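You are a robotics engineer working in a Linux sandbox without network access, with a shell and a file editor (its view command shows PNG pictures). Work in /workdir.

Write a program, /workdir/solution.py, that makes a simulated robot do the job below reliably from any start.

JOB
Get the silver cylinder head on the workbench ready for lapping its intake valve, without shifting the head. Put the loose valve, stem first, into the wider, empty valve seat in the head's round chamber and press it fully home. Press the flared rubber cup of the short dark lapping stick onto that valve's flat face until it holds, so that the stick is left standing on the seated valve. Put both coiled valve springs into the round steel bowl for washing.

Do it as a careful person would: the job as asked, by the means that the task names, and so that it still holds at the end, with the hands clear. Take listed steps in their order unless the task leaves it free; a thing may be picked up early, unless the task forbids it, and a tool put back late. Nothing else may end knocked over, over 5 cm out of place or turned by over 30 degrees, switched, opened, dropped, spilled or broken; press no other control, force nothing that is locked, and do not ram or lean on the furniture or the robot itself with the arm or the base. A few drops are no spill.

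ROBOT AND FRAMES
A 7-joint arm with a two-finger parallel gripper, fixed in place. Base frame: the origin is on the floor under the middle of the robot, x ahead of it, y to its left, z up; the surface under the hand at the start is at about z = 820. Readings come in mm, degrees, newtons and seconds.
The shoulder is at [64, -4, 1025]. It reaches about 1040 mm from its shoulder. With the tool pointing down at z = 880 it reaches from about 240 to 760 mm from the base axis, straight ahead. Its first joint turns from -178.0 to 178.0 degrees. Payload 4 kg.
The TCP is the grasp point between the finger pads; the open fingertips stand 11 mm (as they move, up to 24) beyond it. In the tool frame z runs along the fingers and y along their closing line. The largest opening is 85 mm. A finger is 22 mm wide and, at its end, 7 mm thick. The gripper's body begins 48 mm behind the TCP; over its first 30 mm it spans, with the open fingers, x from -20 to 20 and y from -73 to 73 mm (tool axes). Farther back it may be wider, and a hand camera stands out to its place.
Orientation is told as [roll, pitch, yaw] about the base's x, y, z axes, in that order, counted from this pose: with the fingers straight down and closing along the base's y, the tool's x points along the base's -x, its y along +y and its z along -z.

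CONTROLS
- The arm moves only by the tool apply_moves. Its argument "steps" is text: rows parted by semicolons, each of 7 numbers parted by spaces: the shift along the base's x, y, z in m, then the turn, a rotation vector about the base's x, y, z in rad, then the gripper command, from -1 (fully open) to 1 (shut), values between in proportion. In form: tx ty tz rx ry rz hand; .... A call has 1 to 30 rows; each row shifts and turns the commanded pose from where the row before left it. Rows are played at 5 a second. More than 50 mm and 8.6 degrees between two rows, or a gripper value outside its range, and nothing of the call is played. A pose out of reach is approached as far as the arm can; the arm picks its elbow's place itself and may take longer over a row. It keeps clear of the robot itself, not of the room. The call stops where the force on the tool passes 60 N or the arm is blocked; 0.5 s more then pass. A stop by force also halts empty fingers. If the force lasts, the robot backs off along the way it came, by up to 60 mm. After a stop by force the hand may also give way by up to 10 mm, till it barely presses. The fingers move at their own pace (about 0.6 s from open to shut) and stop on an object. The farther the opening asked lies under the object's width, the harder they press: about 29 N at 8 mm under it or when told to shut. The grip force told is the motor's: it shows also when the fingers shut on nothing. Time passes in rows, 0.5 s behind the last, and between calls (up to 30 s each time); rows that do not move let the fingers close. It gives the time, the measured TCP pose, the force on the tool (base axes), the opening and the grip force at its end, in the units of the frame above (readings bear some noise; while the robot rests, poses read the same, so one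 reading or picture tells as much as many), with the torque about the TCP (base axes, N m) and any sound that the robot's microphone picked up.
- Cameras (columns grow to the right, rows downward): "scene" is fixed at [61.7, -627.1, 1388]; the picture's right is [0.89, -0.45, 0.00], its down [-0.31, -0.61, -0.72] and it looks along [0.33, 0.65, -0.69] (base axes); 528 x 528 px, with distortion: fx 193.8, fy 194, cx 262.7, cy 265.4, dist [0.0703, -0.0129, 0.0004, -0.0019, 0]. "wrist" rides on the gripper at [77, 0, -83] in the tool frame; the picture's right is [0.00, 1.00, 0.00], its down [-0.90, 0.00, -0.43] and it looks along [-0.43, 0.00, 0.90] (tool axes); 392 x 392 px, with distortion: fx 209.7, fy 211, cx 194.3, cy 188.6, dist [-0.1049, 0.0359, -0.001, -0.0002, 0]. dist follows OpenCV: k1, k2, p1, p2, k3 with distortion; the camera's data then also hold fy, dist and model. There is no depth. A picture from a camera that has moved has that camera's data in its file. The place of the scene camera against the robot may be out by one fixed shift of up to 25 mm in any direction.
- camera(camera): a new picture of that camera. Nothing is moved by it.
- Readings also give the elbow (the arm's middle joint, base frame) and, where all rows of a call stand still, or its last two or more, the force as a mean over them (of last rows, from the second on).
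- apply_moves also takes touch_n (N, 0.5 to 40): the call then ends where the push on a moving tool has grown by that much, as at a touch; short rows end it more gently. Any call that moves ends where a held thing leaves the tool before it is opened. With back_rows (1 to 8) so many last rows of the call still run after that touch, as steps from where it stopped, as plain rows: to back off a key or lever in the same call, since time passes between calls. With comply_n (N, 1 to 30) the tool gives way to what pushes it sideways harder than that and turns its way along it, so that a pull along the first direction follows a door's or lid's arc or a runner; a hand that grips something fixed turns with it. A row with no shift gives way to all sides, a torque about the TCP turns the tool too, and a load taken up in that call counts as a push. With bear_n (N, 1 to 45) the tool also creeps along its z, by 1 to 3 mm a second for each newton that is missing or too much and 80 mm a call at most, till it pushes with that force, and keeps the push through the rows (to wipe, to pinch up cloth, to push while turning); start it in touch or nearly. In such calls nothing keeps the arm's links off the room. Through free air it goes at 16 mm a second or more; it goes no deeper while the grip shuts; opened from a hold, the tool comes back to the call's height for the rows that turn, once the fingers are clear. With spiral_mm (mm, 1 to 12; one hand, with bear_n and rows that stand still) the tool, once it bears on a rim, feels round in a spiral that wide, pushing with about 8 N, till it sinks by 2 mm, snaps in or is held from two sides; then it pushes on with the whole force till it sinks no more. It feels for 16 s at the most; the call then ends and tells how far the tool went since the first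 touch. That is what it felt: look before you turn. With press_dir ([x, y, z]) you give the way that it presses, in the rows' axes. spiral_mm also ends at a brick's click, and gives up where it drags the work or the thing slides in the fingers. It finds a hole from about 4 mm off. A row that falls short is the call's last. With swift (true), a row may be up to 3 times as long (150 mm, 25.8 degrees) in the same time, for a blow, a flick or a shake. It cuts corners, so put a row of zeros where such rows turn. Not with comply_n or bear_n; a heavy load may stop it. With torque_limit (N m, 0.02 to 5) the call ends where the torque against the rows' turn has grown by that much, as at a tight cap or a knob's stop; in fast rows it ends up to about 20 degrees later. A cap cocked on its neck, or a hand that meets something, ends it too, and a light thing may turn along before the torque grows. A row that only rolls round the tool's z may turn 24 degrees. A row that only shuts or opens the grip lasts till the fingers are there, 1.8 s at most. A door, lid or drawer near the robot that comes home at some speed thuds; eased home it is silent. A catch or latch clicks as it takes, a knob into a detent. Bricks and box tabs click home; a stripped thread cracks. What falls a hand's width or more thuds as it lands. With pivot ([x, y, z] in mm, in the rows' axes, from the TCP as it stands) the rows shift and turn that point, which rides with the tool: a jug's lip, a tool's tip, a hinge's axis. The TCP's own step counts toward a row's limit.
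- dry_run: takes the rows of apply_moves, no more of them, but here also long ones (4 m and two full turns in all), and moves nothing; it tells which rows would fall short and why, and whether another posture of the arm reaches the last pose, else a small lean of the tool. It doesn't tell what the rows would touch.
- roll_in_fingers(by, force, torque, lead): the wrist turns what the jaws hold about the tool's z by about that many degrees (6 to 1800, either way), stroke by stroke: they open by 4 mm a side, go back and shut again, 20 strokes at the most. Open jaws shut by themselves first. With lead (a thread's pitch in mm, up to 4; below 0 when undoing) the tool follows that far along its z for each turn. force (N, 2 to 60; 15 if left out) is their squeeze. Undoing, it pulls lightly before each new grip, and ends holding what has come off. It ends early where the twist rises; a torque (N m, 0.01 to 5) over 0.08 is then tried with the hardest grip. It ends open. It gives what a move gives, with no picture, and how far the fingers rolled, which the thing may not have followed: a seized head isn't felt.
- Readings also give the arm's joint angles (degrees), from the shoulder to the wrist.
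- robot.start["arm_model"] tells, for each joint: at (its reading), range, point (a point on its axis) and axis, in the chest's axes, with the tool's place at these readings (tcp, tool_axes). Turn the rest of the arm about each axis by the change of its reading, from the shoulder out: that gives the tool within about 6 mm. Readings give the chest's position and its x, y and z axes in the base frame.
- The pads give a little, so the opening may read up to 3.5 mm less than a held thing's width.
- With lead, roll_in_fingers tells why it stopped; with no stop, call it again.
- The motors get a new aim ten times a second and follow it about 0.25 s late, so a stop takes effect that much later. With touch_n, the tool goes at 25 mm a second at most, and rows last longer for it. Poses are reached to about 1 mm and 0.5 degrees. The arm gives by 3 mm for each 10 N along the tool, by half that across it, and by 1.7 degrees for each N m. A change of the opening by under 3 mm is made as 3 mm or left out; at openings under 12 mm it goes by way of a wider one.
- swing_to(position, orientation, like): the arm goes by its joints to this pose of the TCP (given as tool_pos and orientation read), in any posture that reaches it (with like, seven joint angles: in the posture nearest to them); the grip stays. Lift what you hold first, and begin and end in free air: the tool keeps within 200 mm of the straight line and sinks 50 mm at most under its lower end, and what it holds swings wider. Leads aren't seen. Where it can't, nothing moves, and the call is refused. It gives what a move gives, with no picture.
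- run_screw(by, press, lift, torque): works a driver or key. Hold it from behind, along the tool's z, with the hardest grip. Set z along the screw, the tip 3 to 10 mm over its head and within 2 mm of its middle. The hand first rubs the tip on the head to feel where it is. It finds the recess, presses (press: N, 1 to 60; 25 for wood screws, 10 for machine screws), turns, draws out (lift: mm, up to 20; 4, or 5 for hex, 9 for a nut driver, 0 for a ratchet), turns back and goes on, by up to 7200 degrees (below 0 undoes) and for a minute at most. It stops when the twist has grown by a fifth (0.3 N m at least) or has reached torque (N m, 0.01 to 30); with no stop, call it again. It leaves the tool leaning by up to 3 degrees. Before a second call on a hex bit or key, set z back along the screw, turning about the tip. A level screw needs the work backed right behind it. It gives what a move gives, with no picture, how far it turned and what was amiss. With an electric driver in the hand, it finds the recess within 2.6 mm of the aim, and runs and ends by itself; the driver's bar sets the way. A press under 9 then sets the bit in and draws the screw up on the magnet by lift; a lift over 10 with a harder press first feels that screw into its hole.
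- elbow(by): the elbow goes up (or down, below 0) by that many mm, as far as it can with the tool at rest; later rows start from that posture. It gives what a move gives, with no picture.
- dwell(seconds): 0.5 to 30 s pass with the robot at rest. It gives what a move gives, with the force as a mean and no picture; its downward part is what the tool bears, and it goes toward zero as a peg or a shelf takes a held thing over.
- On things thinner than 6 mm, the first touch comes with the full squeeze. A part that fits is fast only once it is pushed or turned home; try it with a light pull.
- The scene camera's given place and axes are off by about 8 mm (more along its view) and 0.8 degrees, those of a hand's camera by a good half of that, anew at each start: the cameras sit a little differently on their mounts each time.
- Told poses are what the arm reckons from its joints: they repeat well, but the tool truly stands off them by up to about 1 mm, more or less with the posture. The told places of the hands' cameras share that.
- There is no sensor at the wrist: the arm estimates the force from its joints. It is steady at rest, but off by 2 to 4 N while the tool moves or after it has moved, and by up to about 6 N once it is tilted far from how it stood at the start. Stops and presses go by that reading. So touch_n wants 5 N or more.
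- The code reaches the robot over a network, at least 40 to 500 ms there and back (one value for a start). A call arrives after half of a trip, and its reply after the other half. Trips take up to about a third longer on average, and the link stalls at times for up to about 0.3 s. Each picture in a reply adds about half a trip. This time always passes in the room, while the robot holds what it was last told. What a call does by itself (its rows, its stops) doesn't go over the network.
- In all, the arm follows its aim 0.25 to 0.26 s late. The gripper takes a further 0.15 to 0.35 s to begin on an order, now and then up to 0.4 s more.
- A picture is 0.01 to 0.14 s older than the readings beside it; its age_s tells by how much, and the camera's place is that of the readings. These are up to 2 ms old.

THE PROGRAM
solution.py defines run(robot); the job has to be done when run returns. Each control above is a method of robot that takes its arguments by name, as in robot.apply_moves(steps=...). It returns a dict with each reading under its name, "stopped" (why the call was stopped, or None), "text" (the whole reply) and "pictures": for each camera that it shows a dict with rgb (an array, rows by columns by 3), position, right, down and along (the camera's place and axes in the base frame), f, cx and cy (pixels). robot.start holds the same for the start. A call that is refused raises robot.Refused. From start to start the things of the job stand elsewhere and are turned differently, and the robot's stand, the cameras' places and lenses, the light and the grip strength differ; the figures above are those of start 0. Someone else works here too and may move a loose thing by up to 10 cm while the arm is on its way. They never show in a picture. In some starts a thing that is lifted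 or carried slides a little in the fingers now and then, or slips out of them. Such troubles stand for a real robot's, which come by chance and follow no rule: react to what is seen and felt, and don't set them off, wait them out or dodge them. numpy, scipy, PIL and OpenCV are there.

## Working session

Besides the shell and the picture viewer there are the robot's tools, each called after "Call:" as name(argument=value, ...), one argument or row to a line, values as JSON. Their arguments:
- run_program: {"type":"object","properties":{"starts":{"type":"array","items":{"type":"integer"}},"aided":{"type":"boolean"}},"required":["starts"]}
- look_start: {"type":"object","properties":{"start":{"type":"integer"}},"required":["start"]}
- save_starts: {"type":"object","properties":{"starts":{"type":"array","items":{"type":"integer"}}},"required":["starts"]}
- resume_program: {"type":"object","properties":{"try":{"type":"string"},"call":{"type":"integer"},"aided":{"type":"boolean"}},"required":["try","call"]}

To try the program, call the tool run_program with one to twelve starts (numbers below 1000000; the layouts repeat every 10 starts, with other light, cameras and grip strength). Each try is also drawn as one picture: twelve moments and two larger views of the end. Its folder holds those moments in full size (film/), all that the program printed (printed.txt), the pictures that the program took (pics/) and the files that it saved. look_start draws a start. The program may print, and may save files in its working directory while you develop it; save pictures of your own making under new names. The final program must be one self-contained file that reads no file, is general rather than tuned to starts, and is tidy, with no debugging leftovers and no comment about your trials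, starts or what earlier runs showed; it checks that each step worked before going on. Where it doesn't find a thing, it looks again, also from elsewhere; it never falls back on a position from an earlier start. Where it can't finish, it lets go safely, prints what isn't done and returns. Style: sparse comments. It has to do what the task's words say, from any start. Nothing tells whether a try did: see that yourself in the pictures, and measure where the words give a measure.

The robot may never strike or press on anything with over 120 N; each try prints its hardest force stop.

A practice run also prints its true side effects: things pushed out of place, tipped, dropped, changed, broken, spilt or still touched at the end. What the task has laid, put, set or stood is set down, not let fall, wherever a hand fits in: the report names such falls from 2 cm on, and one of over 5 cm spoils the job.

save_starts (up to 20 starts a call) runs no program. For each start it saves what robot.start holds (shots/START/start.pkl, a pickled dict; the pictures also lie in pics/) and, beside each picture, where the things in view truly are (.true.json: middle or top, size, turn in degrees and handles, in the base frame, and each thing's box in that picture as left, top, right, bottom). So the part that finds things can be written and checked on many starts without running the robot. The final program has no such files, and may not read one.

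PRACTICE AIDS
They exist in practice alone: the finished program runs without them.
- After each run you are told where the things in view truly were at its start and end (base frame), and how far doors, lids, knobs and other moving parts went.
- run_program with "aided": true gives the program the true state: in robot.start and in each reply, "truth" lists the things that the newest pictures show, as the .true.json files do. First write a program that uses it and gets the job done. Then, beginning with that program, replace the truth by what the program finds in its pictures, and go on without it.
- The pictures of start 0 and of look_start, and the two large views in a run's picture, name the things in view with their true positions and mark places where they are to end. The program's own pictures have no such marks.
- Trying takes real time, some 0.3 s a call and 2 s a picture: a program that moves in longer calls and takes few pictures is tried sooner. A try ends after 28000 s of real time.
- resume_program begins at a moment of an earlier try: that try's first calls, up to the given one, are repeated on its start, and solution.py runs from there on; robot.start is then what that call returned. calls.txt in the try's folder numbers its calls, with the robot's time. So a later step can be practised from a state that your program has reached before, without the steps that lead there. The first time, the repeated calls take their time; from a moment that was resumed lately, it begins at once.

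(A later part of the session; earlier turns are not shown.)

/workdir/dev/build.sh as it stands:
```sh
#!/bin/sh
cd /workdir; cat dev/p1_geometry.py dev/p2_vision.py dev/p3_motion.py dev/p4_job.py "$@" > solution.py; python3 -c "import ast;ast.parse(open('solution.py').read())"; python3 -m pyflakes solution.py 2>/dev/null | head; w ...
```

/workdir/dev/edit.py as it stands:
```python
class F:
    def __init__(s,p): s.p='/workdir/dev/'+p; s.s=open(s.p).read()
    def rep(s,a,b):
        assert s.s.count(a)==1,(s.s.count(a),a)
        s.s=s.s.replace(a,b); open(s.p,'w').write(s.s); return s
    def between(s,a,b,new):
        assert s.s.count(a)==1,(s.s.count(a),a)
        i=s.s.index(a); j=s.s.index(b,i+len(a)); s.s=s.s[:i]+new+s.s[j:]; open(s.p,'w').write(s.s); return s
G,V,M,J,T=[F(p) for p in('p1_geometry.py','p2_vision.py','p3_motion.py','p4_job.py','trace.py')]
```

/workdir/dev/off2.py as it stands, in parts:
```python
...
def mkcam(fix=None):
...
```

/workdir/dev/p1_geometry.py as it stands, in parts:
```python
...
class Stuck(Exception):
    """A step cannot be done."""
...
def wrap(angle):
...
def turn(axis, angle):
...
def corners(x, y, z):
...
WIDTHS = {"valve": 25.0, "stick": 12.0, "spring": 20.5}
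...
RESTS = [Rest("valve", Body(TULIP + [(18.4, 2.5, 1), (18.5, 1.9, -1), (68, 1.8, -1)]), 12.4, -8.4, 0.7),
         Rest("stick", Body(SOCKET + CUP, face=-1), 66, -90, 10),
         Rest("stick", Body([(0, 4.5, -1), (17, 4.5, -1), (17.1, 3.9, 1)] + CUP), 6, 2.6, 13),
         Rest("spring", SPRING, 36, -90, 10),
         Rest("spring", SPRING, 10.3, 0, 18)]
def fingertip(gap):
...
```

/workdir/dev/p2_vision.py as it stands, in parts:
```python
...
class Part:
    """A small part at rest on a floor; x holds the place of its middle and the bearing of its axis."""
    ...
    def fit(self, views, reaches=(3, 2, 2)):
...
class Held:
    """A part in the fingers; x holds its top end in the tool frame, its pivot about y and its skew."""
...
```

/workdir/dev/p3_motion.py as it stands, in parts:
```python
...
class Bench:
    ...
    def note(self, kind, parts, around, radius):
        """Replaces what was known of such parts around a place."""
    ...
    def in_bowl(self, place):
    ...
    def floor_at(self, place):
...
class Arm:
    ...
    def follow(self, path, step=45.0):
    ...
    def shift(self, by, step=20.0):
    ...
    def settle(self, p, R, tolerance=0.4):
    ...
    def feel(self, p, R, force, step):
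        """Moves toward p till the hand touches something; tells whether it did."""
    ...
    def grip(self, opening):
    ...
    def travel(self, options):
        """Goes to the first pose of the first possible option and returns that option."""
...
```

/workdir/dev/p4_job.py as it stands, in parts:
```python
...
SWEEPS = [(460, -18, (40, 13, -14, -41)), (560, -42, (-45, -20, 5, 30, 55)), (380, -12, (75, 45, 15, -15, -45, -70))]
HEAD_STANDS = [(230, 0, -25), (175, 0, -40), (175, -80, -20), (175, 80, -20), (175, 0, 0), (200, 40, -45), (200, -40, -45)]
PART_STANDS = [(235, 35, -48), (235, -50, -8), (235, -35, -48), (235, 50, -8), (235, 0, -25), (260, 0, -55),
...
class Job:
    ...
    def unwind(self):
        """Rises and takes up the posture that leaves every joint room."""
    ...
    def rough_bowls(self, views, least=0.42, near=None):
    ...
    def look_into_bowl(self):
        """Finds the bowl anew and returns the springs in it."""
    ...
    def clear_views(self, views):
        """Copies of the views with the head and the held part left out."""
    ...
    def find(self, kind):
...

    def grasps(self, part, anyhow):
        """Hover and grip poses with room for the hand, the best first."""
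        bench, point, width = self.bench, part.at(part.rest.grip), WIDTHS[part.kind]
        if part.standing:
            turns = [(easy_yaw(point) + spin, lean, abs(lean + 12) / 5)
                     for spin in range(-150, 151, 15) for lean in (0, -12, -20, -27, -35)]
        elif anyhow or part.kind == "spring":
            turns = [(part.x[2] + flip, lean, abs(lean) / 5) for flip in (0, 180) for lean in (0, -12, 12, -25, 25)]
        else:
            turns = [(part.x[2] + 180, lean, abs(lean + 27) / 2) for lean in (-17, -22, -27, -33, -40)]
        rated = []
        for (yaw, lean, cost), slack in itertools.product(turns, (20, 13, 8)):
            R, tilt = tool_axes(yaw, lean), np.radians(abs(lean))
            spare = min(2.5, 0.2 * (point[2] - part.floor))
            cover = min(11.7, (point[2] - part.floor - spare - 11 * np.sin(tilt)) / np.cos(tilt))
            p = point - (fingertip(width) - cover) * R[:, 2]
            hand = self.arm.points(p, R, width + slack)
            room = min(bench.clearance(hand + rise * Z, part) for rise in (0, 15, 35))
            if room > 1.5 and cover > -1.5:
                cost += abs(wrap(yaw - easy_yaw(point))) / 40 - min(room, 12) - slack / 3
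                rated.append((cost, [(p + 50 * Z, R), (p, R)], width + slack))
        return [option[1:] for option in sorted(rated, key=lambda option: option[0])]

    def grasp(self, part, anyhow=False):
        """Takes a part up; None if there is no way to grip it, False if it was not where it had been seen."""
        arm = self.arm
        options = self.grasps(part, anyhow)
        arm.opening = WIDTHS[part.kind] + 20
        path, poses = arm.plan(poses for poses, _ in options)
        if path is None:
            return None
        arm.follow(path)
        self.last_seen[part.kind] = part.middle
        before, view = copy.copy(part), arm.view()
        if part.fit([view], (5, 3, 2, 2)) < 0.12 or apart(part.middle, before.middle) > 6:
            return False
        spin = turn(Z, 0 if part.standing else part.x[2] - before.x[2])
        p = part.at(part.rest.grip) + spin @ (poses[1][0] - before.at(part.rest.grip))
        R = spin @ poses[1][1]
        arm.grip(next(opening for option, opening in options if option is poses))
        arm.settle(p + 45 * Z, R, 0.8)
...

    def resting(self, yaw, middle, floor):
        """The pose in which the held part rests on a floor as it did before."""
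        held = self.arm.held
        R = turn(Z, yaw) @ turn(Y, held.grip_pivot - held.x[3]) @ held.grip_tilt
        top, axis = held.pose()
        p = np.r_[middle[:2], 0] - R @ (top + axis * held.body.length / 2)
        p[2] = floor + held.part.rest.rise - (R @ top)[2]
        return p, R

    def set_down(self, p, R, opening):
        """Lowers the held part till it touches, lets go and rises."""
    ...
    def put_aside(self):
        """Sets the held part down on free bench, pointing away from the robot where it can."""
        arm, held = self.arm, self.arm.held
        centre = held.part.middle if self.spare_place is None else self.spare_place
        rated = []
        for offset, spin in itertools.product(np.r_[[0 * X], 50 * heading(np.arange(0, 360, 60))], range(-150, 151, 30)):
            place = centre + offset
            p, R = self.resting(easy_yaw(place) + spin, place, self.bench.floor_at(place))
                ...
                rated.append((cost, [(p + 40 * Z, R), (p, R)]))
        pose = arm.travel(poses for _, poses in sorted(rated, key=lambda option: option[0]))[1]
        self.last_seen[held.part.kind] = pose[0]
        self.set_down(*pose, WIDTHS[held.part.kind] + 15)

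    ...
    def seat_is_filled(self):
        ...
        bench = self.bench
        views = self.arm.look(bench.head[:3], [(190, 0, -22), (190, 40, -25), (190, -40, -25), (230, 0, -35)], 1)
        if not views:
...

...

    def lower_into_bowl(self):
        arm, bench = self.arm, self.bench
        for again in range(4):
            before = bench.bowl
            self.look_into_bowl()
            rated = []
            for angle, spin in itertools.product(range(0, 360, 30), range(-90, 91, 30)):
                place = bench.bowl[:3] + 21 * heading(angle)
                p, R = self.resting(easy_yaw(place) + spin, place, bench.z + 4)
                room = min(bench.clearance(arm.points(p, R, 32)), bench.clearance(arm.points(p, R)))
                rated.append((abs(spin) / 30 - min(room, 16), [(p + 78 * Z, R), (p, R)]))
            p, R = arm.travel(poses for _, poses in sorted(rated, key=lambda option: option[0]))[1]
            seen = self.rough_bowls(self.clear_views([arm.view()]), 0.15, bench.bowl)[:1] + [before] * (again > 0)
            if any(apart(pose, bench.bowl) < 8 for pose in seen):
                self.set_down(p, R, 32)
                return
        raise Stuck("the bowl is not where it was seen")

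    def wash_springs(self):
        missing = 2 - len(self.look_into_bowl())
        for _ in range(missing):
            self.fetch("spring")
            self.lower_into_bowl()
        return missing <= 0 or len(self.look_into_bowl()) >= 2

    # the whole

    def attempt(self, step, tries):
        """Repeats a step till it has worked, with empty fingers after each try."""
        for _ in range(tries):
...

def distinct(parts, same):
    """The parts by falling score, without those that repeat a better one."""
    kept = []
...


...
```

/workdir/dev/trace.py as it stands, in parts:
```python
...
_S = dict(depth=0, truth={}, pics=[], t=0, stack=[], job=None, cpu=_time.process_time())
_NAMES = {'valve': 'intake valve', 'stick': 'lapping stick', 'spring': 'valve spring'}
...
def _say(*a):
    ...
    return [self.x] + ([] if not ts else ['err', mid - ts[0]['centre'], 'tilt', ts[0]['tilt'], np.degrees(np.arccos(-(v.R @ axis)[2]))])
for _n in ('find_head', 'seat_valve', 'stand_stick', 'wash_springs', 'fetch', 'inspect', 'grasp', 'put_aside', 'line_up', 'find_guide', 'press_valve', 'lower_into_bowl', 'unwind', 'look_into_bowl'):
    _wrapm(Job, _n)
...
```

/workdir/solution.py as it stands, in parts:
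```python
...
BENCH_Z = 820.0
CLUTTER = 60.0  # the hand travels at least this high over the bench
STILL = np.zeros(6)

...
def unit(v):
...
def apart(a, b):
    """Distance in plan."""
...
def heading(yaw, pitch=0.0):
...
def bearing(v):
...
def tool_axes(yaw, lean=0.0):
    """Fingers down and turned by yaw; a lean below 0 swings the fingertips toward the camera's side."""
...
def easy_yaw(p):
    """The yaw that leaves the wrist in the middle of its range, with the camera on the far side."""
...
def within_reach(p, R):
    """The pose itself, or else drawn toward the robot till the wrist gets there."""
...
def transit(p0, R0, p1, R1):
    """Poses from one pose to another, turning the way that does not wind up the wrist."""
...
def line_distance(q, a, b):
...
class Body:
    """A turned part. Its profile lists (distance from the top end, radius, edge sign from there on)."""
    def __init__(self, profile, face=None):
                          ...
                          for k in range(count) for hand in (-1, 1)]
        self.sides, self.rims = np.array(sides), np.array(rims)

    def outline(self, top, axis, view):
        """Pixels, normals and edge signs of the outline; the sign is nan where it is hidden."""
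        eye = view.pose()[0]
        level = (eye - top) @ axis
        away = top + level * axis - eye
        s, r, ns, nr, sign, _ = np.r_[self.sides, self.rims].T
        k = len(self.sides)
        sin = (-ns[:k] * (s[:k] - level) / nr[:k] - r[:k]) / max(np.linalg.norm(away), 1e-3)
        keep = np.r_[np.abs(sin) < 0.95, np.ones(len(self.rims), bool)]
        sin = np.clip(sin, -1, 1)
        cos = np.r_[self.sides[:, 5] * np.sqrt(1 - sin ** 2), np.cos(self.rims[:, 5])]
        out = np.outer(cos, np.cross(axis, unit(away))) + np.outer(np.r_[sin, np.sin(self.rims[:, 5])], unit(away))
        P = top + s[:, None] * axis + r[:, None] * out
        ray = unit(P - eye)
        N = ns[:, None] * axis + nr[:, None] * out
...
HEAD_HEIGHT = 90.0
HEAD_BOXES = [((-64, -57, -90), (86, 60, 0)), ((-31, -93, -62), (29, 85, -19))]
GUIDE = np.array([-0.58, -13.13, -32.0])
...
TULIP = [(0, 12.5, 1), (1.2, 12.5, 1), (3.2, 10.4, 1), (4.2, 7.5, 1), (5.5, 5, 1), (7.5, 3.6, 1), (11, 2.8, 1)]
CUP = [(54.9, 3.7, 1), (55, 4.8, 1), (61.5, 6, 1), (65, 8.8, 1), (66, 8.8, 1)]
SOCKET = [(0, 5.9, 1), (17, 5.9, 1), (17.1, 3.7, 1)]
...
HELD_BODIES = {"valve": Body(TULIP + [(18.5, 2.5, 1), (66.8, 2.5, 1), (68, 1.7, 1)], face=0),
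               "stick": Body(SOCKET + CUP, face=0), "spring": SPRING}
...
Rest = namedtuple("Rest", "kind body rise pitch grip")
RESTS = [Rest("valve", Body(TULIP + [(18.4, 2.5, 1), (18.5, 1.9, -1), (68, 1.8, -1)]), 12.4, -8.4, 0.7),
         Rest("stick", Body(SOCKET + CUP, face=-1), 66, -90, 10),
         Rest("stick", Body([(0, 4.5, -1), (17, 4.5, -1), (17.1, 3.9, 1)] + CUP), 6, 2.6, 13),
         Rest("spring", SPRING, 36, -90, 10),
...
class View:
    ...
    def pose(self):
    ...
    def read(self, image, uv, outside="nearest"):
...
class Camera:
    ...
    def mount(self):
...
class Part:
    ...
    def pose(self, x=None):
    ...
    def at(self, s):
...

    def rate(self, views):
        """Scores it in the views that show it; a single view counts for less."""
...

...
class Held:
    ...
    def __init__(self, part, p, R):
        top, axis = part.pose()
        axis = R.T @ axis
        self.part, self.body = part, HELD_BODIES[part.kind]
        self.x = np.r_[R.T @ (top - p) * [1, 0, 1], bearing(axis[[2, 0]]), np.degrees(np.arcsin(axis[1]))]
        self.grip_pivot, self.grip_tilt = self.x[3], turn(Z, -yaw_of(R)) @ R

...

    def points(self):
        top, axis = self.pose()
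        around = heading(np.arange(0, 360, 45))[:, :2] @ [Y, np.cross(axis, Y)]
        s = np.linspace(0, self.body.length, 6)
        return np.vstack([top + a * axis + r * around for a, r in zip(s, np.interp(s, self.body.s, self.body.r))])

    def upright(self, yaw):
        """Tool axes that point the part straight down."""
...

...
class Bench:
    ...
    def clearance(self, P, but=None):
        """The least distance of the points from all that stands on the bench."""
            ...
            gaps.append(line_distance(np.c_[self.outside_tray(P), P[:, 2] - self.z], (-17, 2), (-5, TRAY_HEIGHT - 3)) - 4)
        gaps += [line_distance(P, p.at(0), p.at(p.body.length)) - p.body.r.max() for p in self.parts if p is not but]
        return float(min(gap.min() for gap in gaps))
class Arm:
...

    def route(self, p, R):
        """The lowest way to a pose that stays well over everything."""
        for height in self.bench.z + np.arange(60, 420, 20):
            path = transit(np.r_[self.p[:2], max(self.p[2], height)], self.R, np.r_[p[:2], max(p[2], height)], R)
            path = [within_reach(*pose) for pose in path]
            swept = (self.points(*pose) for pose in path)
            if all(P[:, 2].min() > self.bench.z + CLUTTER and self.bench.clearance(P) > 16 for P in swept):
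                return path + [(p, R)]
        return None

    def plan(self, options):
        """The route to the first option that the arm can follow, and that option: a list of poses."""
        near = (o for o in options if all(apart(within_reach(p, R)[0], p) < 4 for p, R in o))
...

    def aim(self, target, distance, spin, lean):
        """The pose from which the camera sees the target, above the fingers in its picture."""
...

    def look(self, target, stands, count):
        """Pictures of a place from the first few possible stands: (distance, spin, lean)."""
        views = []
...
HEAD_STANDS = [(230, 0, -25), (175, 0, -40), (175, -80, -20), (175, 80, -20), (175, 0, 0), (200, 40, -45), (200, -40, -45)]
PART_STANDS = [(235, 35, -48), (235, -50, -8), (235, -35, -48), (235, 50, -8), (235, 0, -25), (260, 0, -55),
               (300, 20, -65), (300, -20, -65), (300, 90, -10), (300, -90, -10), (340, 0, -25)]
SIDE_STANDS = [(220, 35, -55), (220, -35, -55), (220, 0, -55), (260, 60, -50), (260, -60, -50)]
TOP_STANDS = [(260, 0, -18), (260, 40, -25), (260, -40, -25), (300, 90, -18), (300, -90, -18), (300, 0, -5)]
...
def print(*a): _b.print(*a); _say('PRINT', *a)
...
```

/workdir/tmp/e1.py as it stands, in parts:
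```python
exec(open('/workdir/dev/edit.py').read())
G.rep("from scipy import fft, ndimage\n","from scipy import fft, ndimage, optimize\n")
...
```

View /workdir/tmp/a.png

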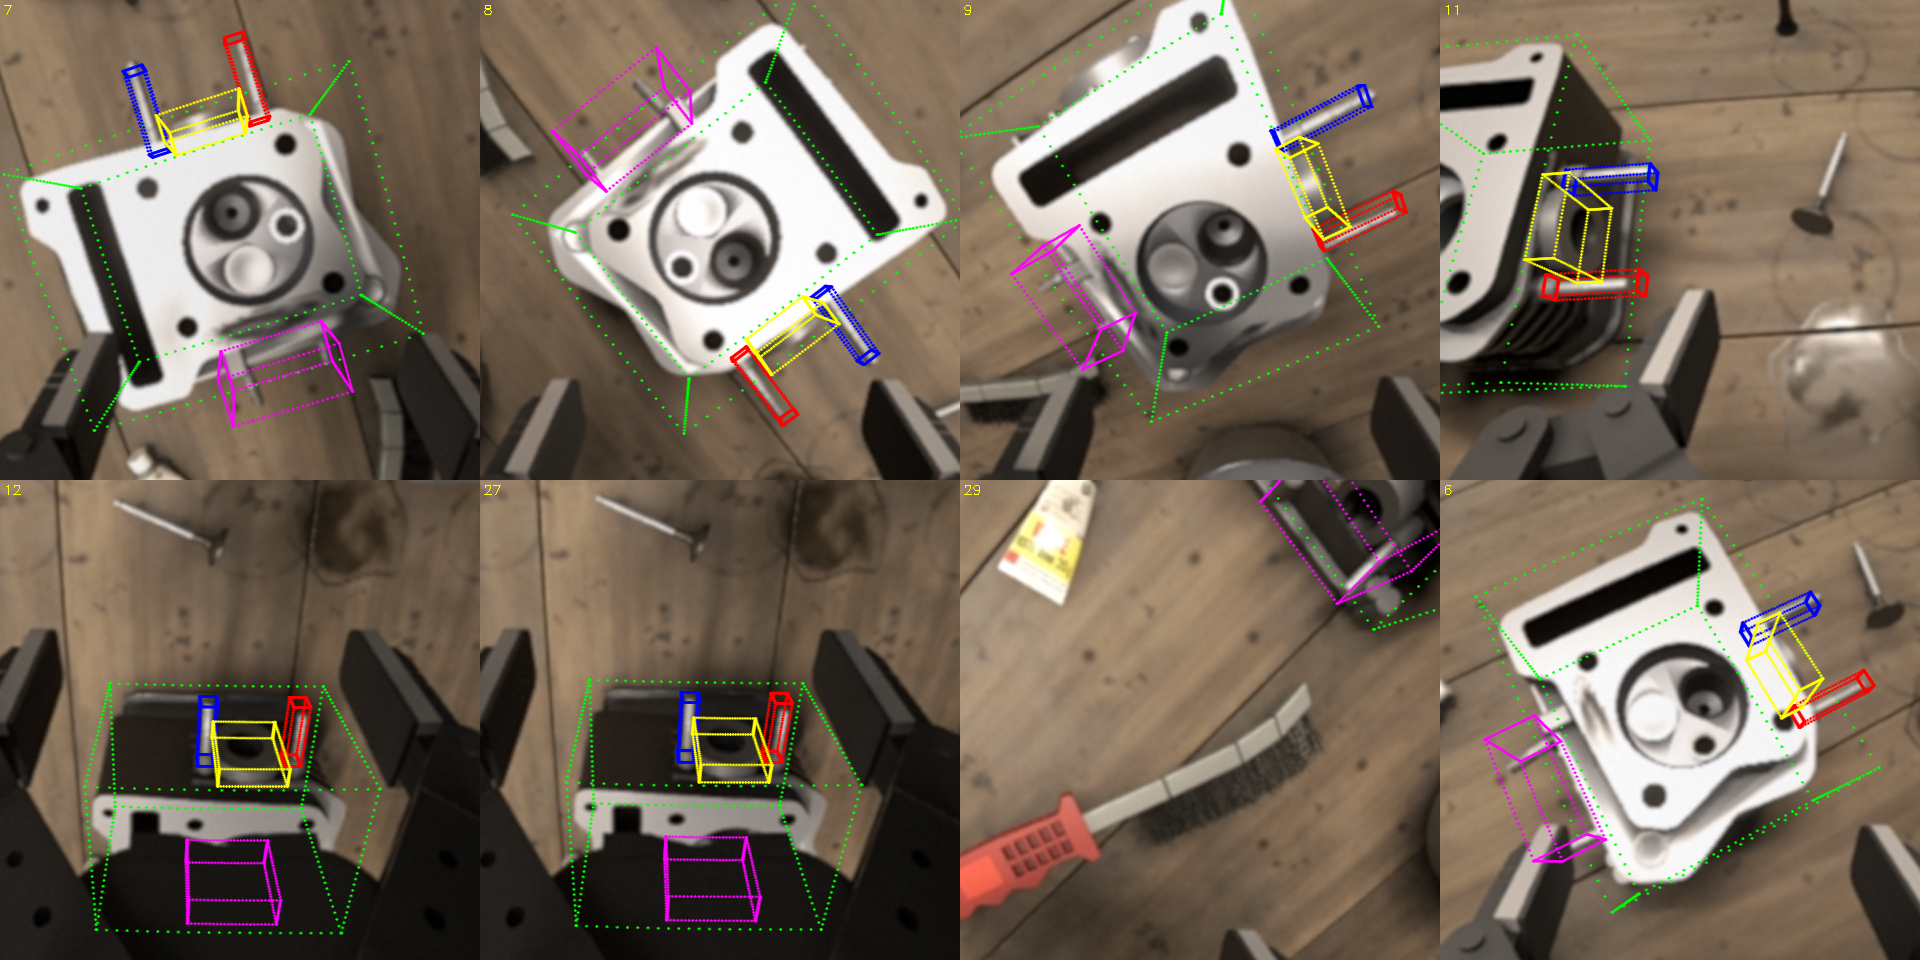

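```bash
cd /workdir; cp solution.py tmp/solution_022.py; mkdir -p tmp/bak1; cp dev/p*.py tmp/bak1/; cat > tmp/e2.py <<'E'
exec(open('/workdir/dev/edit.py').read())
G.rep("CLUTTER = 60.0  # the hand travels at least this high over the bench\n",
      "LOW, HIGH = 60.0, 205.0  # travelling heights over the bench: among the parts, and over cans and bottles\n")
G.rep("HEAD_BOXES = [((-64, -57, -90), (86, 60, 0)), ((-31, -93, -62), (29, 85, -19))]",
"""HEAD_BOXES = [((-64, -57, -90), (86, 60, 0)), ((-31, 60, -62), (29, 85, -19)), ((-19, -62, -46), (18, -50, -9)),
              ((-29, -91, -32), (-20, -50, -23)), ((19, -91, -32), (28, -50, -23))]""")
G.rep('''        self.sides, self.rims = np.array(sides), np.array(rims)
''','''        self.sides, self.rims = np.array(sides), np.array(rims)
        self.stations = np.linspace(0, self.length, 12)

    def radius(self, s):
        return np.interp(s, self.s, self.r)

    def points(self, top, axis):
        across = np.linalg.svd(axis[None])[2][1:]
        around = heading(np.arange(0, 360, 45))[:, :2] @ across
        return np.vstack([top + s * axis + self.radius(s) * around for s in self.stations])

    def distance(self, top, axis, P):
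        along = (P - top) @ axis
        out = np.linalg.norm(P - top - along[:, None] * axis, axis=1)
        return np.hypot(along[:, None] - self.stations, np.maximum(out[:, None] - self.radius(self.stations), 0)).min(1)
''')
G.rep('''         Rest("stick", Body(SOCKET + CUP, face=-1), 66, -90, 10),
''','''         Rest("valve", Body([(0, 2.4, 0)] + [(68 - s, r, 1) for s, r, _ in TULIP[::-1]], face=-1), 68, -90, None),
         Rest("stick", Body(SOCKET + CUP, face=-1), 66, -90, 10),
''')
V.rep('''        top, axis = part.pose()
        axis = R.T @ axis
        self.part, self.body = part, HELD_BODIES[part.kind]
        self.x = np.r_[R.T @ (top - p) * [1, 0, 1], bearing(axis[[2, 0]]), np.degrees(np.arcsin(axis[1]))]
''','''        axis = R.T @ part.pose()[1]
        top = R.T @ (part.at(part.rest.grip) - p) * [1, 0, 1] - part.rest.grip * axis
        self.part, self.body = part, HELD_BODIES[part.kind]
        self.x = np.r_[top, bearing(axis[[2, 0]]), np.degrees(np.arcsin(np.clip(axis[1], -1, 1)))]
''')
V.between('''    def points(self):
        top, axis = self.pose()
        around''','    def upright','''    def points(self):
        return self.body.points(*self.pose())

''')
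V.rep('''    def rate(self, views):''','''    def points(self):
        return self.body.points(*self.pose())

    def rate(self, views):''')
M.rep("gaps += [line_distance(P, p.at(0), p.at(p.body.length)) - p.body.r.max() for p in self.parts if p is not but]",
      "gaps += [part.body.distance(*part.pose(), P) for part in self.parts if part is not but]")
M.between("    def route(self, p, R):","    def plan(",'''    def route(self, p, R):
        """The lowest way to a pose that stays well over everything."""
        least = self.bench.z + (LOW if self.held or apart(p, self.p) < 130 else HIGH)
        for height in least + np.arange(0, 300, 20):
            path = transit(np.r_[self.p[:2], max(self.p[2], height)], self.R, np.r_[p[:2], max(p[2], height)], R)
            path = [within_reach(*pose) for pose in path]
            swept = (self.points(*pose) for pose in path)
            if all(P[:, 2].min() > least and self.bench.clearance(P) > 16 for P in swept):
                return path + [(p, R)]
        return None

''')
M.between("    def aim(self","    def look(",'''    def aim(self, target, height, spin, lean):
        """The pose at a height over the bench from which the camera sees the target, above the fingers in its picture."""
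        R, (place, axes) = tool_axes(easy_yaw(target) + spin, lean), self.camera.mount()
        ray, beside = R @ axes @ [0, -0.35 if self.held else -0.1, 1], target - R @ place
        return beside + ray * (self.bench.z + height - beside[2]) / ray[2], R

''')
M.rep("stands: (distance, spin, lean)","stands: (height, spin, lean)")
E
python3 tmp/e2.py; python3 - <<'E'
exec(open('/workdir/dev/off3.py').read())
cam=mkcam(); place,axes=cam.mount()
for name,z,L in (('head',90,HEAD_STANDS+[(190,0,-22),(190,40,-25),(230,0,-35)]),('part',20,PART_STANDS),('side',114,SIDE_STANDS),('top',30,TOP_STANDS)):
    print(name,[(round(z-(tool_axes(0,l)@(place+d*axes@unit([0,-.1,1])))[2]),s,l) for d,s,l in L])
E
```

```text
head [(211, 0, -25), (141, 0, -40), (161, -80, -20), (161, 80, -20), (172, 0, 0), (158, 40, -45), (158, -40, -45), (174, 0, -22), (171, 40, -25), (200, 0, -35)]
part [(114, 35, -48), (157, -50, -8), (114, -35, -48), (157, 50, -8), (146, 0, -25), (122, 0, -55), (126, 20, -65), (126, -20, -65), (221, 90, -10), (221, -90, -10), (251, 0, -25)]
side [(183, 35, -55), (183, -35, -55), (183, 0, -55), (226, 60, -50), (226, -60, -50)]
top [(187, 0, -18), (181, 40, -25), (181, -40, -25), (227, 90, -18), (227, -90, -18), (231, 0, -5)]
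```

```bash
cd /workdir; grep -h "rough_bowls \[V[0-9]*\] 0.15" runs/022*/trace.txt | cut -c1-170 | head -30; cat > tmp/e3.py <<'E'
exec(open('/workdir/dev/edit.py').read())
J.between("HEAD_STANDS =","FOUND =",'''HEAD_STANDS = [(210, 0, -25), (140, 0, -40), (160, -80, -20), (160, 80, -20), (170, 0, 0), (160, 40, -45), (160, -40, -45)]
PART_STANDS = [(225, 35, -42), (225, -50, -10), (225, -35, -42), (225, 50, -10), (225, 0, -25), (225, 20, -55),
               (225, -20, -55), (225, 90, -10), (225, -90, -10)]
SEAT_STANDS = [(175, 0, -22), (175, 40, -25), (175, -40, -25), (200, 0, -35)]
SIDE_STANDS = [(185, 35, -55), (185, -35, -55), (185, 0, -55), (225, 60, -50), (225, -60, -50)]
TOP_STANDS = [(225, 0, -18), (225, 40, -25), (225, -40, -25), (225, 90, -18), (225, -90, -18), (225, 0, -5)]
''')
J.rep("[(190, 0, -22), (190, 40, -25), (190, -40, -25), (230, 0, -35)], 1)","SEAT_STANDS, 1)")
J.between("    def grasps(self","    def resting(",'''    def grasps(self, part, anyhow):
        """The ways to grip a part that leave room for the hand, the best first: (poses, width, opening)."""
        bench, width, yaw = self.bench, WIDTHS[part.kind], part.x[2]
        if part.rest.grip is None or min(bench.clearance(part.points() + rise * Z, part) for rise in (30, 50, 70)) < -2:
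            return []
        point, leans = part.at(part.rest.grip), (0, -12, 12, -25, 25)
        if part.standing:
            turns = [(easy_yaw(point) + spin, lean, width, abs(lean + 12) / 5)
                     for spin in range(-150, 151, 15) for lean in (0, -12, -20, -27, -35)]
        elif anyhow or part.kind == "spring":
            turns = [(yaw + flip, lean, width, abs(lean) / 5) for flip in (0, 180) for lean in leans]
            if part.kind == "spring":
                turns += [(yaw + flip, lean, part.body.length, 10 + abs(lean) / 5) for flip in (90, -90) for lean in leans]
        else:
            turns = [(yaw + 180, lean, width, abs(lean + 27) / 2) for lean in (-17, -22, -27, -33, -40)]
        rated = []
        for (yaw, lean, width, cost), slack in itertools.product(turns, (20, 13, 8)):
            R, tilt = tool_axes(yaw, lean), np.radians(abs(lean))
            spare = min(2.5, 0.2 * (point[2] - part.floor))
            cover = min(11.7, (point[2] - part.floor - spare - 11 * np.sin(tilt)) / np.cos(tilt))
            p = point - (fingertip(width) - cover) * R[:, 2]
            hand = self.arm.points(p, R, width + slack)
            room = min(bench.clearance(hand + rise * Z, part) for rise in (0, 15, 35, 55))
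            if room > 1.5 and cover > -1.5:
                cost += abs(wrap(yaw - easy_yaw(point))) / 40 - min(room, 12) - slack / 3
                rated.append((cost, ([(p + 50 * Z, R), (p, R)], width, width + slack)))
        return cheapest(rated)

    def grasp(self, part, anyhow=False):
        """Takes a part up; None if there is no way to grip it, False if it was not where it had been seen."""
        arm = self.arm
        options = self.grasps(part, anyhow)
        arm.opening = WIDTHS[part.kind] + 20
        path, poses = arm.plan(option[0] for option in options)
        if path is None:
            return None
        _, width, opening = next(option for option in options if option[0] is poses)
        arm.follow(path)
        self.last_seen[part.kind] = part.middle
        before, view = copy.copy(part), arm.view()
        if part.fit([view], (5, 3, 2, 2)) < 0.12 or apart(part.middle, before.middle) > 6:
            return False
        spin = turn(Z, 0 if part.standing else part.x[2] - before.x[2])
        p = part.at(part.rest.grip) + spin @ (poses[1][0] - before.at(part.rest.grip))
        R = spin @ poses[1][1]
        arm.grip(opening)
        arm.settle(p + 45 * Z, R, 0.8)
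        if not arm.feel(p + 3 * Z, R, 8, 5):
            arm.settle(p, R, 0.6)
        if arm.p[2] < p[2] + 3:
            arm.grip(0)
            if abs(arm.gap - width) < 3:
                self.bench.parts.remove(part)
                arm.held = Held(part, arm.p, arm.R)
                arm.shift(45 * Z, 10)
                return True
            arm.grip(opening)
        arm.shift(50 * Z)
        return False

    def nudge(self, part):
        """Pushes a part that cannot be gripped toward free bench with the shut fingers; one that stands topples."""
        arm, bench, body, rated = self.arm, self.bench, part.body, []
        spots = [0.35 * body.length] if part.standing else [s for s in (1, body.length - 1) if body.radius(s) > 4]
        for way in heading(np.arange(0, 360, 30)):
            free = [bench.clearance(part.points() + k * way, part) for k in (0, 15, 30, 60, 90)]
            if min(free) < min(free[0], 5) - 3:
                continue
            for s, spin, lean in itertools.product(spots, range(-120, 121, 30), (0, -25, -45)):
                point = part.at(s)
                R = tool_axes(easy_yaw(point) + spin, lean)
                tips = corners((-11, 11), (-7.5, 7.5), (fingertip(0),)) @ R.T
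                p = point - tips.mean(0) - way * (body.radius(s) + np.ptp(tips @ way) / 2 + 5)
                p[2] = max(part.floor + 2.5, point[2] - 8) - tips[:, 2].min()
                over, end = p - 60 * R[:, 2], p + 65 * way
                room = min(bench.clearance(arm.points(q, R, 0)) for q in np.r_[np.linspace(p, over, 4), [over + 40 * Z]])
                if room > 2 and all(bench.clearance(arm.points(q, R, 0), part) > 2 for q in np.linspace(end, p, 3, False)):
                    cost = abs(spin) / 20 - lean / 5 - min(room, 8) - min(free[-1], 60) / 2
                    rated.append((cost, [(over, R), (p, R), (end, R)]))
        arm.opening = 0.0
        _, start, end = arm.travel(cheapest(rated))
        if not arm.feel(*start, 7, 5):
            arm.feel(*end, 6, 5)
        self.last_seen[part.kind] = part.middle + end[0] - start[0]
        arm.shift(-50 * arm.R[:, 2])

    def fetch(self, kind):
        """Finds a part and takes it up; one that rests awkwardly is first moved to a better place."""
        for _ in range(8):
            parts = self.find(kind)
            if self.spare_place is None and parts[0].floor == self.bench.z:
                self.spare_place = parts[0].middle
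            results = (self.grasp(part) for part in parts)
            taken = next((result for result in results if result is not None), None)
            if taken:
                return
            if taken is None:
                self.unwind()
                taken = self.grasp(parts[0], anyhow=True)
                if taken:
                    self.put_aside()
                elif taken is None:
                    self.nudge(parts[0])
        raise Stuck(f"the {kind} could not be gripped")

''')
J.rep("arm.travel(poses for _, poses in sorted(rated, key=lambda option: option[0]))[1]\n        self.last_seen","arm.travel(cheapest(rated))[1]\n        self.last_seen")
J.rep("self.set_down(*pose, WIDTHS[held.part.kind] + 15)","self.set_down(*pose, arm.gap + 15)")
J.between("    def lower_into_bowl(self):","    # the whole",'''    def lower_into_bowl(self):
        arm, bench, opening = self.arm, self.bench, self.arm.gap + 11
        for _ in range(4):
            rated, before = [], bench.bowl
            for angle, spin in itertools.product(range(0, 360, 30), range(-90, 91, 30)):
                place = before[:3] + 21 * heading(angle)
                p, R = self.resting(easy_yaw(place) + spin, place, bench.z + 4)
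                room = min(bench.clearance(arm.points(p, R, opening)), bench.clearance(arm.points(p, R)))
                rated.append((abs(spin) / 30 - min(room, 16), [(p + 78 * Z, R), (p, R)]))
            p, R = arm.travel(cheapest(rated))[1]
            seen = self.rough_bowls(self.clear_views([arm.view()]), 0.15, before)[:1]
            if not any(apart(pose, before) < 8 for pose in seen):
                self.look_into_bowl()
                if apart(bench.bowl, before) > 8:
                    continue
                arm.travel([[(p + 78 * Z, R)]])
            self.set_down(p, R, opening)
            return
        raise Stuck("the bowl is not where it was seen")

    def wash_springs(self):
        for _ in range(2):
            if len(self.look_into_bowl()) >= 2:
                return True
            self.fetch("spring")
            self.lower_into_bowl()
        return len(self.look_into_bowl()) >= 2

''')
J.rep('''def distinct(parts''','''def cheapest(rated):
    return [option for _, option in sorted(rated, key=lambda pair: pair[0])]


def distinct(parts''')
T.rep("'fetch', 'inspect',","'fetch', 'nudge', 'inspect',")
E
python3 tmp/e3.py; cat > dev/collect.py <<'E'


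# ======== development: parts are let fall on purpose and found with the truth, to gather pictures and practise grips
_S['limit'] = 170
LOW_STANDS = [(114, 35, -48), (157, -50, -8), (114, -35, -48), (157, 50, -8), (146, 0, -25), (122, 0, -55), (126, 20, -65)]
def _true_parts(self, kind, views, ts):
    out = []
    for t in ts:
        c = np.array(t['centre']); best = None
        if c[2] > 870: continue
        standing = t['tilt'] < 20 or t['tilt'] > 160
        rest = next(r for r in RESTS if r.kind == kind and (r.pitch == -90) == standing)
        for yaw in ([0] if standing else range(0, 360, 10)):
            part = Part(rest, [*c[:2], yaw], self.bench.floor_at(c)); part.fit(views)
            if apart(part.middle, c) < 5 and (best is None or part.score > best.score): best = part
        if best: out.append(best)
    return out
def _find(self, kind):
    place = self.last_seen.pop(kind, None)
    if place is not None:
        views = self.clear_views(self.arm.look(np.r_[place[:2], self.bench.z + 20], PART_STANDS, 2)); _say('GROUP', kind, views, np.r_[place[:2], 840])
    if _S.pop('fresh', False):
        old = self.overview; again = []
        for v in old:
            self.arm.travel([[(v.p, v.R)]]); self.arm.settle(v.p, v.R); again.append(self.arm.view())
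        _say('AGAIN', kind, again)
    ts = [t for t in _S['truth'][_NAMES[kind]] if kind != 'spring' or not self.bench.in_bowl(t['centre'])]
    t = max(ts, key=lambda t: t['tilt']); place = np.r_[t['centre'][:2], self.bench.z + 20]
    views = self.clear_views(self.arm.look(place, PART_STANDS, 2)); _say('GROUP', kind, views, place)
    parts = _true_parts(self, kind, views, _S['truth'][_NAMES[kind]])
    _say('TRUE', parts)
    self.bench.note(kind, parts, place, np.inf)
    parts = sorted(filter(self.wanted, parts), key=lambda p: apart(p.middle, place))
    if not parts: raise Stuck('lost')
    return parts
Job.find = _find
def _drop(job, kind, rng):
    arm = job.arm
    job.fetch(kind)
    goal = job.bench.bowl if kind == 'spring' else job.bench.head
    by = unit((goal[:3] - arm.p) * [1, 1, 0]) * rng.uniform(0, 200 if kind == 'spring' else 70) * (rng.random() < 0.7)
    arm.shift(rng.uniform(5, 50) * Z + 25 * Z * (kind == 'spring'))
    if job.bench.clearance(arm.points(arm.p + by, arm.R)) > 10: arm.follow([(arm.p + by, turn(arm.R[:, 1], rng.uniform(-10, 10)) @ arm.R)])
    arm.grip(60); _say('LET FALL', kind, arm.p)
    job.last_seen[kind] = arm.p; _S['fresh'] = True
def _run(robot):
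    job = Job(robot); rng = np.random.default_rng(int(robot.start['pictures']['wrist']['rgb'].astype(np.int64).sum()))
    job.attempt(job.find_head, 2)
    for kind, step, n in (('valve', job.seat_valve, 3), ('stick', job.stand_stick, 2), ('spring', job.wash_springs, 2)):
        for _ in range(n):
            try: _drop(job, kind, rng)
            except (Stuck, Dropped) as e:
                print('drop:', e)
                if isinstance(e, Dropped): job.last_seen[kind] = job.arm.p
        print(kind, job.attempt(step, 2))
E
dev/build.sh dev/trace.py dev/collect.py
```

```text
 291.7    = rough_bowls [V33] 0.15 [393.46  21.71 878.78  -0.  ] -> [[393.46  21.71 878.78   0.  ], [ 417.46 -152.29  878.78    0.  ]]
 340.7    = rough_bowls [V39] 0.15 [393.54  21.85 878.78  -0.  ] -> [[393.54  21.85 878.78   0.  ], [ 411.54 -160.15  878.78    0.  ]]
 329.3    = rough_bowls [V33] 0.15 [394.39 111.42 879.83  -0.  ] -> [[394.39 109.42 879.83   0.  ]]
 384.1    = rough_bowls [V39] 0.15 [394.68 111.37 879.83  -0.  ] -> [[394.68 109.37 879.83   0.  ], [454.68  53.37 879.83   0.  ]]
 346.8    = rough_bowls [V36] 0.15 [441.51 150.91 878.82  -0.  ] -> [[441.51 148.91 878.82   0.  ], [543.51 140.91 878.82   0.  ]]
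 409.1    = rough_bowls [V42] 0.15 [441.68 150.74 878.82  -0.  ] -> [[441.68 148.74 878.82   0.  ], [491.68  88.74 878.82   0.  ]]
 326.2    = rough_bowls [V33] 0.15 [ 319.64 -164.05  879.27   -0.  ] -> [[ 319.64 -166.05  879.27    0.  ]]
 387.2    = rough_bowls [V39] 0.15 [ 319.57 -164.16  879.27   -0.  ] -> [[ 317.57 -164.16  879.27    0.  ]]
 492.4    = rough_bowls [V54] 0.15 [ 279.19 -232.66  878.91    0.  ] -> [[ 277.19 -232.66  878.91    0.  ], [ 143.19 -378.66  878.91    0.  ]]
 546.6    = rough_bowls [V60] 0.15 [ 279.39 -232.86  878.91   -0.  ] -> [[ 279.39 -232.86  878.91    0.  ], [ 107.39 -348.86  878.91    0.  ]]
 312.0    = rough_bowls [V33] 0.15 [ 332.66 -168.47  879.36    0.  ] -> [[ 332.66 -170.47  879.36    0.  ]]
 365.6    = rough_bowls [V39] 0.15 [ 332.96 -168.6   879.36   -0.  ] -> [[ 330.96 -168.6   879.36    0.  ], [ 158.96 -322.6   879.36    0.  ]]
 316.0    = rough_bowls [V35] 0.15 [ 285.28 -297.49  878.64   -0.  ] -> [[ 283.28 -297.49  878.64    0.  ], [ 113.28 -435.49  878.64    0.  ]]
 368.3    = rough_bowls [V41] 0.15 [ 285.25 -297.58  878.64   -0.  ] -> [[ 283.25 -297.58  878.64    0.  ], [ 139.25 -433.58  878.64    0.  ]]
 384.8    = rough_bowls [V36] 0.15 [ 335.74 -228.22  879.01   -0.  ] -> [[ 335.74 -230.22  879.01    0.  ], [ 385.74 -294.22  879.01    0.  ]]
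 451.3    = rough_bowls [V42] 0.15 [ 336.12 -228.83  879.01   -0.  ] -> [[ 334.12 -228.83  879.01    0.  ], [ 150.12 -348.83  879.01    0.  ]]
 349.1    = rough_bowls [V36] 0.15 [298.31 114.66 878.43  -0.  ] -> [[298.31 114.66 878.43   0.  ]]
 403.4    = rough_bowls [V42] 0.15 [298.25 114.87 878.43  -0.  ] -> [[298.25 114.87 878.43   0.  ], [170.25  10.87 878.43   0.  ]]
 481.5    = rough_bowls [V49] 0.15 [ 310.3  -170.41  878.22   -0.  ] -> [[ 308.3  -172.41  878.22    0.  ], [ 190.3  -326.41  878.22    0.  ]]
 541.7    = rough_bowls [V55] 0.15 [ 310.27 -170.73  878.22   -0.  ] -> [[ 308.27 -170.73  878.22    0.  ], [ 148.27 -310.73  878.22    0.  ]]
 344.0    = rough_bowls [V36] 0.15 [440.92 150.48 878.98  -0.  ] -> [[440.92 148.48 878.98   0.  ]]
 394.3    = rough_bowls [V42] 0.15 [441.12 150.69 878.98  -0.  ] -> [[441.12 148.69 878.98   0.  ], [495.12  90.69 878.98   0.  ]]
1381 solution.py
```

Call:
run_program(
  starts=[70,71,73,74,75,79],
  aided=true,
)

```text
start 70: the program ran to its end; ended at 1523 s after 853 calls; force stops 0; side effects: valve spring was dropped, not set down; valve spring was let fall 9 cm into its place; picture: runs/023_start70/film.png
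truly, at the start (base frame, mm): intake valve middle [571.0, -403.0, 827.0], turned 105.0 degrees; valve spring middle [390.0, -620.0, 840.0], turned 90.0 degrees; steel wash bowl middle [309.0, -171.0, 850.0], turned -26.0 degrees; valve spring middle [378.0, -585.0, 840.0], turned 130.0 degrees; oil can middle [280.0, 50.0, 913.0], turned -110.0 degrees; wire brush middle [492.0, 9.0, 828.0], turned 70.0 degrees; exhaust valve middle [523.0, -217.0, 867.0], turned -180.0 degrees; funnel middle [300.0, 260.0, 882.0], turned 90.0 degrees; cylinder head middle [534.0, -235.0, 865.0], turned -180.0 degrees; valve paste tube middle [620.0, -80.0, 829.0], turned 115.0 degrees
truly, at the end (base frame, mm): valve spring middle [389.0, -528.0, 832.0], turned -173.0 degrees; steel wash bowl middle [309.0, -171.0, 850.0], turned -26.0 degrees; valve spring middle [417.0, -630.0, 840.0], turned 131.0 degrees; steel valve tray middle [400.0, -560.0, 842.0], turned 96.0 degrees; spring retainer middle [407.0, -531.0, 826.0], turned 94.0 degrees; spring retainer middle [389.0, -494.0, 826.0], turned 87.0 degrees; lapping stick middle [523.0, -243.0, 935.0], turned 169.0 degrees; torch middle [270.0, -770.0, 842.0], turned 105.0 degrees; exhaust valve middle [523.0, -217.0, 867.0], turned -180.0 degrees; cylinder head middle [534.0, -235.0, 865.0], turned -180.0 degrees; cotton rag middle [572.0, -776.0, 821.0], its own corners [[680.0, -882.0, 822.0], [680.0, -667.0, 822.0], [461.0, -668.0, 821.0], [465.0, -888.0, 822.0]], 98% lying open
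drop: the valve slipped out of the fingers
seat_valve: the valve slipped out of the fingers
valve True
stand_stick: the cup does not take hold
stick True
drop: the spring could not be gripped
GAVE UP (picture limit)
cpu 86 pics 171

start 71: the program ran to its end; ended at 2339 s after 1415 calls; force stops 0; side effects: bench lapping stick tipped; bench lapping stick on the floor; valve spring was dropped, not set down; valve spring was let fall 7 cm into its place; picture: runs/023_start71/film.png
truly, at the start (base frame, mm): intake valve middle [688.0, 190.0, 827.0], turned 150.0 degrees; intake valve guide top [542.0, 268.0, 834.0], turned -135.0 degrees; valve spring middle [714.0, -92.0, 840.0], turned 135.0 degrees; steel wash bowl middle [393.0, 21.0, 850.0], turned 74.0 degrees; valve spring middle [681.0, -76.0, 840.0], turned 175.0 degrees; spring retainer middle [629.0, -7.0, 826.0], turned 135.0 degrees; steel valve tray middle [679.0, -42.0, 842.0], turned 141.0 degrees; torch middle [735.0, -283.0, 842.0], turned 150.0 degrees; spring retainer middle [672.0, -7.0, 826.0], turned 135.0 degrees
truly, at the end (base frame, mm): intake valve middle [689.0, 190.0, 827.0], turned 173.0 degrees; valve spring middle [719.0, -93.0, 840.0], turned 151.0 degrees; steel wash bowl middle [393.0, 21.0, 850.0], turned 74.0 degrees; valve spring middle [681.0, -76.0, 840.0], turned 175.0 degrees; exhaust valve middle [524.0, 287.0, 867.0], turned -135.0 degrees; cylinder head middle [544.0, 282.0, 865.0], turned -135.0 degrees; wire brush middle [341.0, 424.0, 828.0], turned 115.0 degrees; tube cap middle [521.0, 437.0, 830.0], turned 160.0 degrees; valve paste tube middle [495.0, 452.0, 829.0], turned 160.0 degrees; oil can middle [162.0, 304.0,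 913.0], turned -65.0 degrees
truly, parts that move: right workbench drawer slides from 0 (shut) to 320 (open) mm: 0 at the start, 0 to 0 on the way, 0 at the end
seat_valve: the stem does not find the valve guide
seat_valve: the stem does not find the valve guide
valve False
stand_stick: the stick could not be gripped
stand_stick: the stick could not be gripped
stick False
GAVE UP (picture limit)
cpu 263 pics 171

start 73: the program ran to its end; ended at 1452 s after 876 calls; force stops 0; side effects: bench lapping stick tipped; picture: runs/023_start73/film.png
truly, at the start (base frame, mm): intake valve middle [724.0, 225.0, 827.0], turned 150.0 degrees; valve spring middle [750.0, -57.0, 840.0], turned 135.0 degrees; steel wash bowl middle [441.0, 149.0, 850.0], turned -130.0 degrees; valve spring middle [716.0, -40.0, 840.0], turned 175.0 degrees; oil can middle [198.0, 340.0, 913.0], turned -65.0 degrees; cylinder head middle [579.0, 317.0, 865.0], turned -135.0 degrees
truly, at the end (base frame, mm): intake valve middle [577.0, 304.0, 867.0], turned -10.0 degrees; valve spring middle [750.0, -57.0, 840.0], turned 135.0 degrees; steel wash bowl middle [441.0, 149.0, 850.0], turned -130.0 degrees; valve spring middle [716.0, -40.0, 840.0], turned 175.0 degrees; spring retainer middle [665.0, 28.0, 826.0], turned 135.0 degrees; lapping stick middle [718.0, 222.0, 828.0], turned 23.0 degrees; spring retainer middle [707.0, 28.0, 826.0], turned 135.0 degrees; steel valve tray middle [714.0, -7.0, 842.0], turned 141.0 degrees; exhaust valve middle [559.0, 323.0, 867.0], turned -135.0 degrees; cylinder head middle [579.0, 318.0, 865.0], turned -135.0 degrees; valve paste tube middle [531.0, 488.0, 829.0], turned 160.0 degrees; torch middle [771.0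, -248.0, 842.0], turned 150.0 degrees; cotton rag middle [989.0, -39.0, 821.0], its own corners [[1140.0, -37.0, 822.0], [987.0, 115.0, 822.0], [834.0, -40.0, 821.0], [992.0, -193.0, 822.0]], 98% lying open
truly, parts that move: left workbench drawer slides from 0 (shut) to 320 (open) mm: 0 at the start, 0 to 0 on the way, 0 at the end
seat_valve: the valve slipped out of the fingers
valve True
drop: the stick slipped out of the fingers
stand_stick: the stick could not be gripped
GAVE UP (picture limit)
cpu 137 pics 171

start 74: the program ran to its end; ended at 1363 s after 754 calls; force stops 0; side effects: bench lapping stick tipped; picture: runs/023_start74/film.png
truly, at the start (base frame, mm): intake valve middle [571.0, -353.0, 827.0], turned 105.0 degrees; valve spring middle [390.0, -570.0, 840.0], turned 90.0 degrees; steel wash bowl middle [318.0, -165.0, 850.0], turned 111.0 degrees; valve spring middle [378.0, -535.0, 840.0], turned 130.0 degrees; oil can middle [280.0, 100.0, 913.0], turned -110.0 degrees; exhaust valve middle [523.0, -167.0, 867.0], turned -180.0 degrees; cylinder head middle [534.0, -185.0, 865.0], turned -180.0 degrees; wire brush middle [492.0, 59.0, 828.0], turned 70.0 degrees; valve paste tube middle [620.0, -30.0, 829.0], turned 115.0 degrees; tube cap middle [628.0, -59.0, 830.0], turned 115.0 degrees
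truly, at the end (base frame, mm): intake valve middle [523.0, -193.0, 868.0], turned 29.0 degrees; valve spring middle [336.0, -176.0, 834.0], turned 58.0 degrees; steel wash bowl middle [318.0, -165.0, 850.0], turned 111.0 degrees; valve spring middle [300.0, -155.0, 842.0], turned 100.0 degrees; oil can middle [280.0, 100.0, 913.0], turned -110.0 degrees; exhaust valve middle [523.0, -167.0, 867.0], turned -180.0 degrees; cylinder head middle [534.0, -185.0, 865.0], turned -180.0 degrees; spring retainer middle [390.0, -450.0, 826.0], turned 90.0 degrees; wire brush middle [492.0, 59.0, 828.0], turned 70.0 degrees; spring retainer middle [420.0, -480.0, 826.0], turned 90.0 degrees; steel valve tray middle [400.0, -510.0, 842.0], turned 96.0 degrees; valve paste tube middle [620.0, -30.0, 829.0], turned 115.0 degrees
truly, parts that move: left workbench drawer slides from 0 (shut) to 320 (open) mm: 0 at the start, 0 to 0 on the way, 0 at the end
valve True
stand_stick: the cup does not take hold
stand_stick: the cup does not take hold
stick False
spring True
cpu 71 pics 139

start 75: the program ran to its end; ended at 1149 s after 691 calls; force stops 0; side effects: bench lapping stick tipped; picture: runs/023_start75/film.png
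truly, at the start (base frame, mm): intake valve middle [571.0, -353.0, 827.0], turned 105.0 degrees; valve spring middle [390.0, -570.0, 840.0], turned 90.0 degrees; steel wash bowl middle [279.0, -233.0, 850.0], turned -128.0 degrees; valve spring middle [378.0, -535.0, 840.0], turned 130.0 degrees
truly, at the end (base frame, mm): valve spring middle [269.0, -215.0, 834.0], turned -136.0 degrees; steel wash bowl middle [279.0, -233.0, 850.0], turned -128.0 degrees; valve spring middle [290.0, -251.0, 842.0], turned 88.0 degrees; exhaust valve middle [523.0, -167.0, 867.0], turned 180.0 degrees; oil can middle [280.0, 100.0, 913.0], turned -110.0 degrees; spring retainer middle [390.0, -450.0, 826.0], turned 90.0 degrees; cylinder head middle [534.0, -185.0, 865.0], turned -180.0 degrees; spring retainer middle [420.0, -480.0, 826.0], turned 90.0 degrees; steel valve tray middle [400.0, -510.0, 842.0], turned 96.0 degrees
truly, parts that move: left workbench drawer slides from 0 (shut) to 320 (open) mm: 0 at the start, 0 to 0 on the way, 0 at the end
valve True
stand_stick: no clear way there
stand_stick: the cup does not take hold
stick False
spring True
cpu 64 pics 126

start 79: the program ran to its end; ended at 1320 s after 909 calls; force stops 0; side effects: none; picture: runs/023_start79/film.png
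truly, at the start (base frame, mm): intake valve middle [688.0, 190.0, 827.0], turned 150.0 degrees; intake valve guide top [542.0, 268.0, 834.0], turned -135.0 degrees; valve spring middle [714.0, -92.0, 840.0], turned 135.0 degrees; steel wash bowl middle [298.0, 114.0, 850.0], turned -72.0 degrees; valve spring middle [681.0, -76.0, 840.0], turned 175.0 degrees
truly, at the end (base frame, mm): intake valve guide top [542.0, 268.0, 834.0], turned -135.0 degrees; valve spring middle [315.0, 125.0, 842.0], turned -86.0 degrees; steel wash bowl middle [298.0, 114.0, 850.0], turned -72.0 degrees; valve spring middle [279.0, 116.0, 842.0], turned 156.0 degrees; oil can middle [162.0, 304.0, 913.0], turned -65.0 degrees; lapping stick middle [542.0, 268.0, 935.0], turned -45.0 degrees; cylinder head middle [544.0, 282.0, 865.0], turned -135.0 degrees; wire brush middle [341.0, 424.0, 828.0], turned 115.0 degrees
truly, parts that move: left workbench drawer slides from 0 (shut) to 320 (open) mm: 0 at the start, 0 to 0 on the way, 0 at the end
valve True
stand_stick: the cup does not take hold
stick True
spring True
cpu 107 pics 157
```

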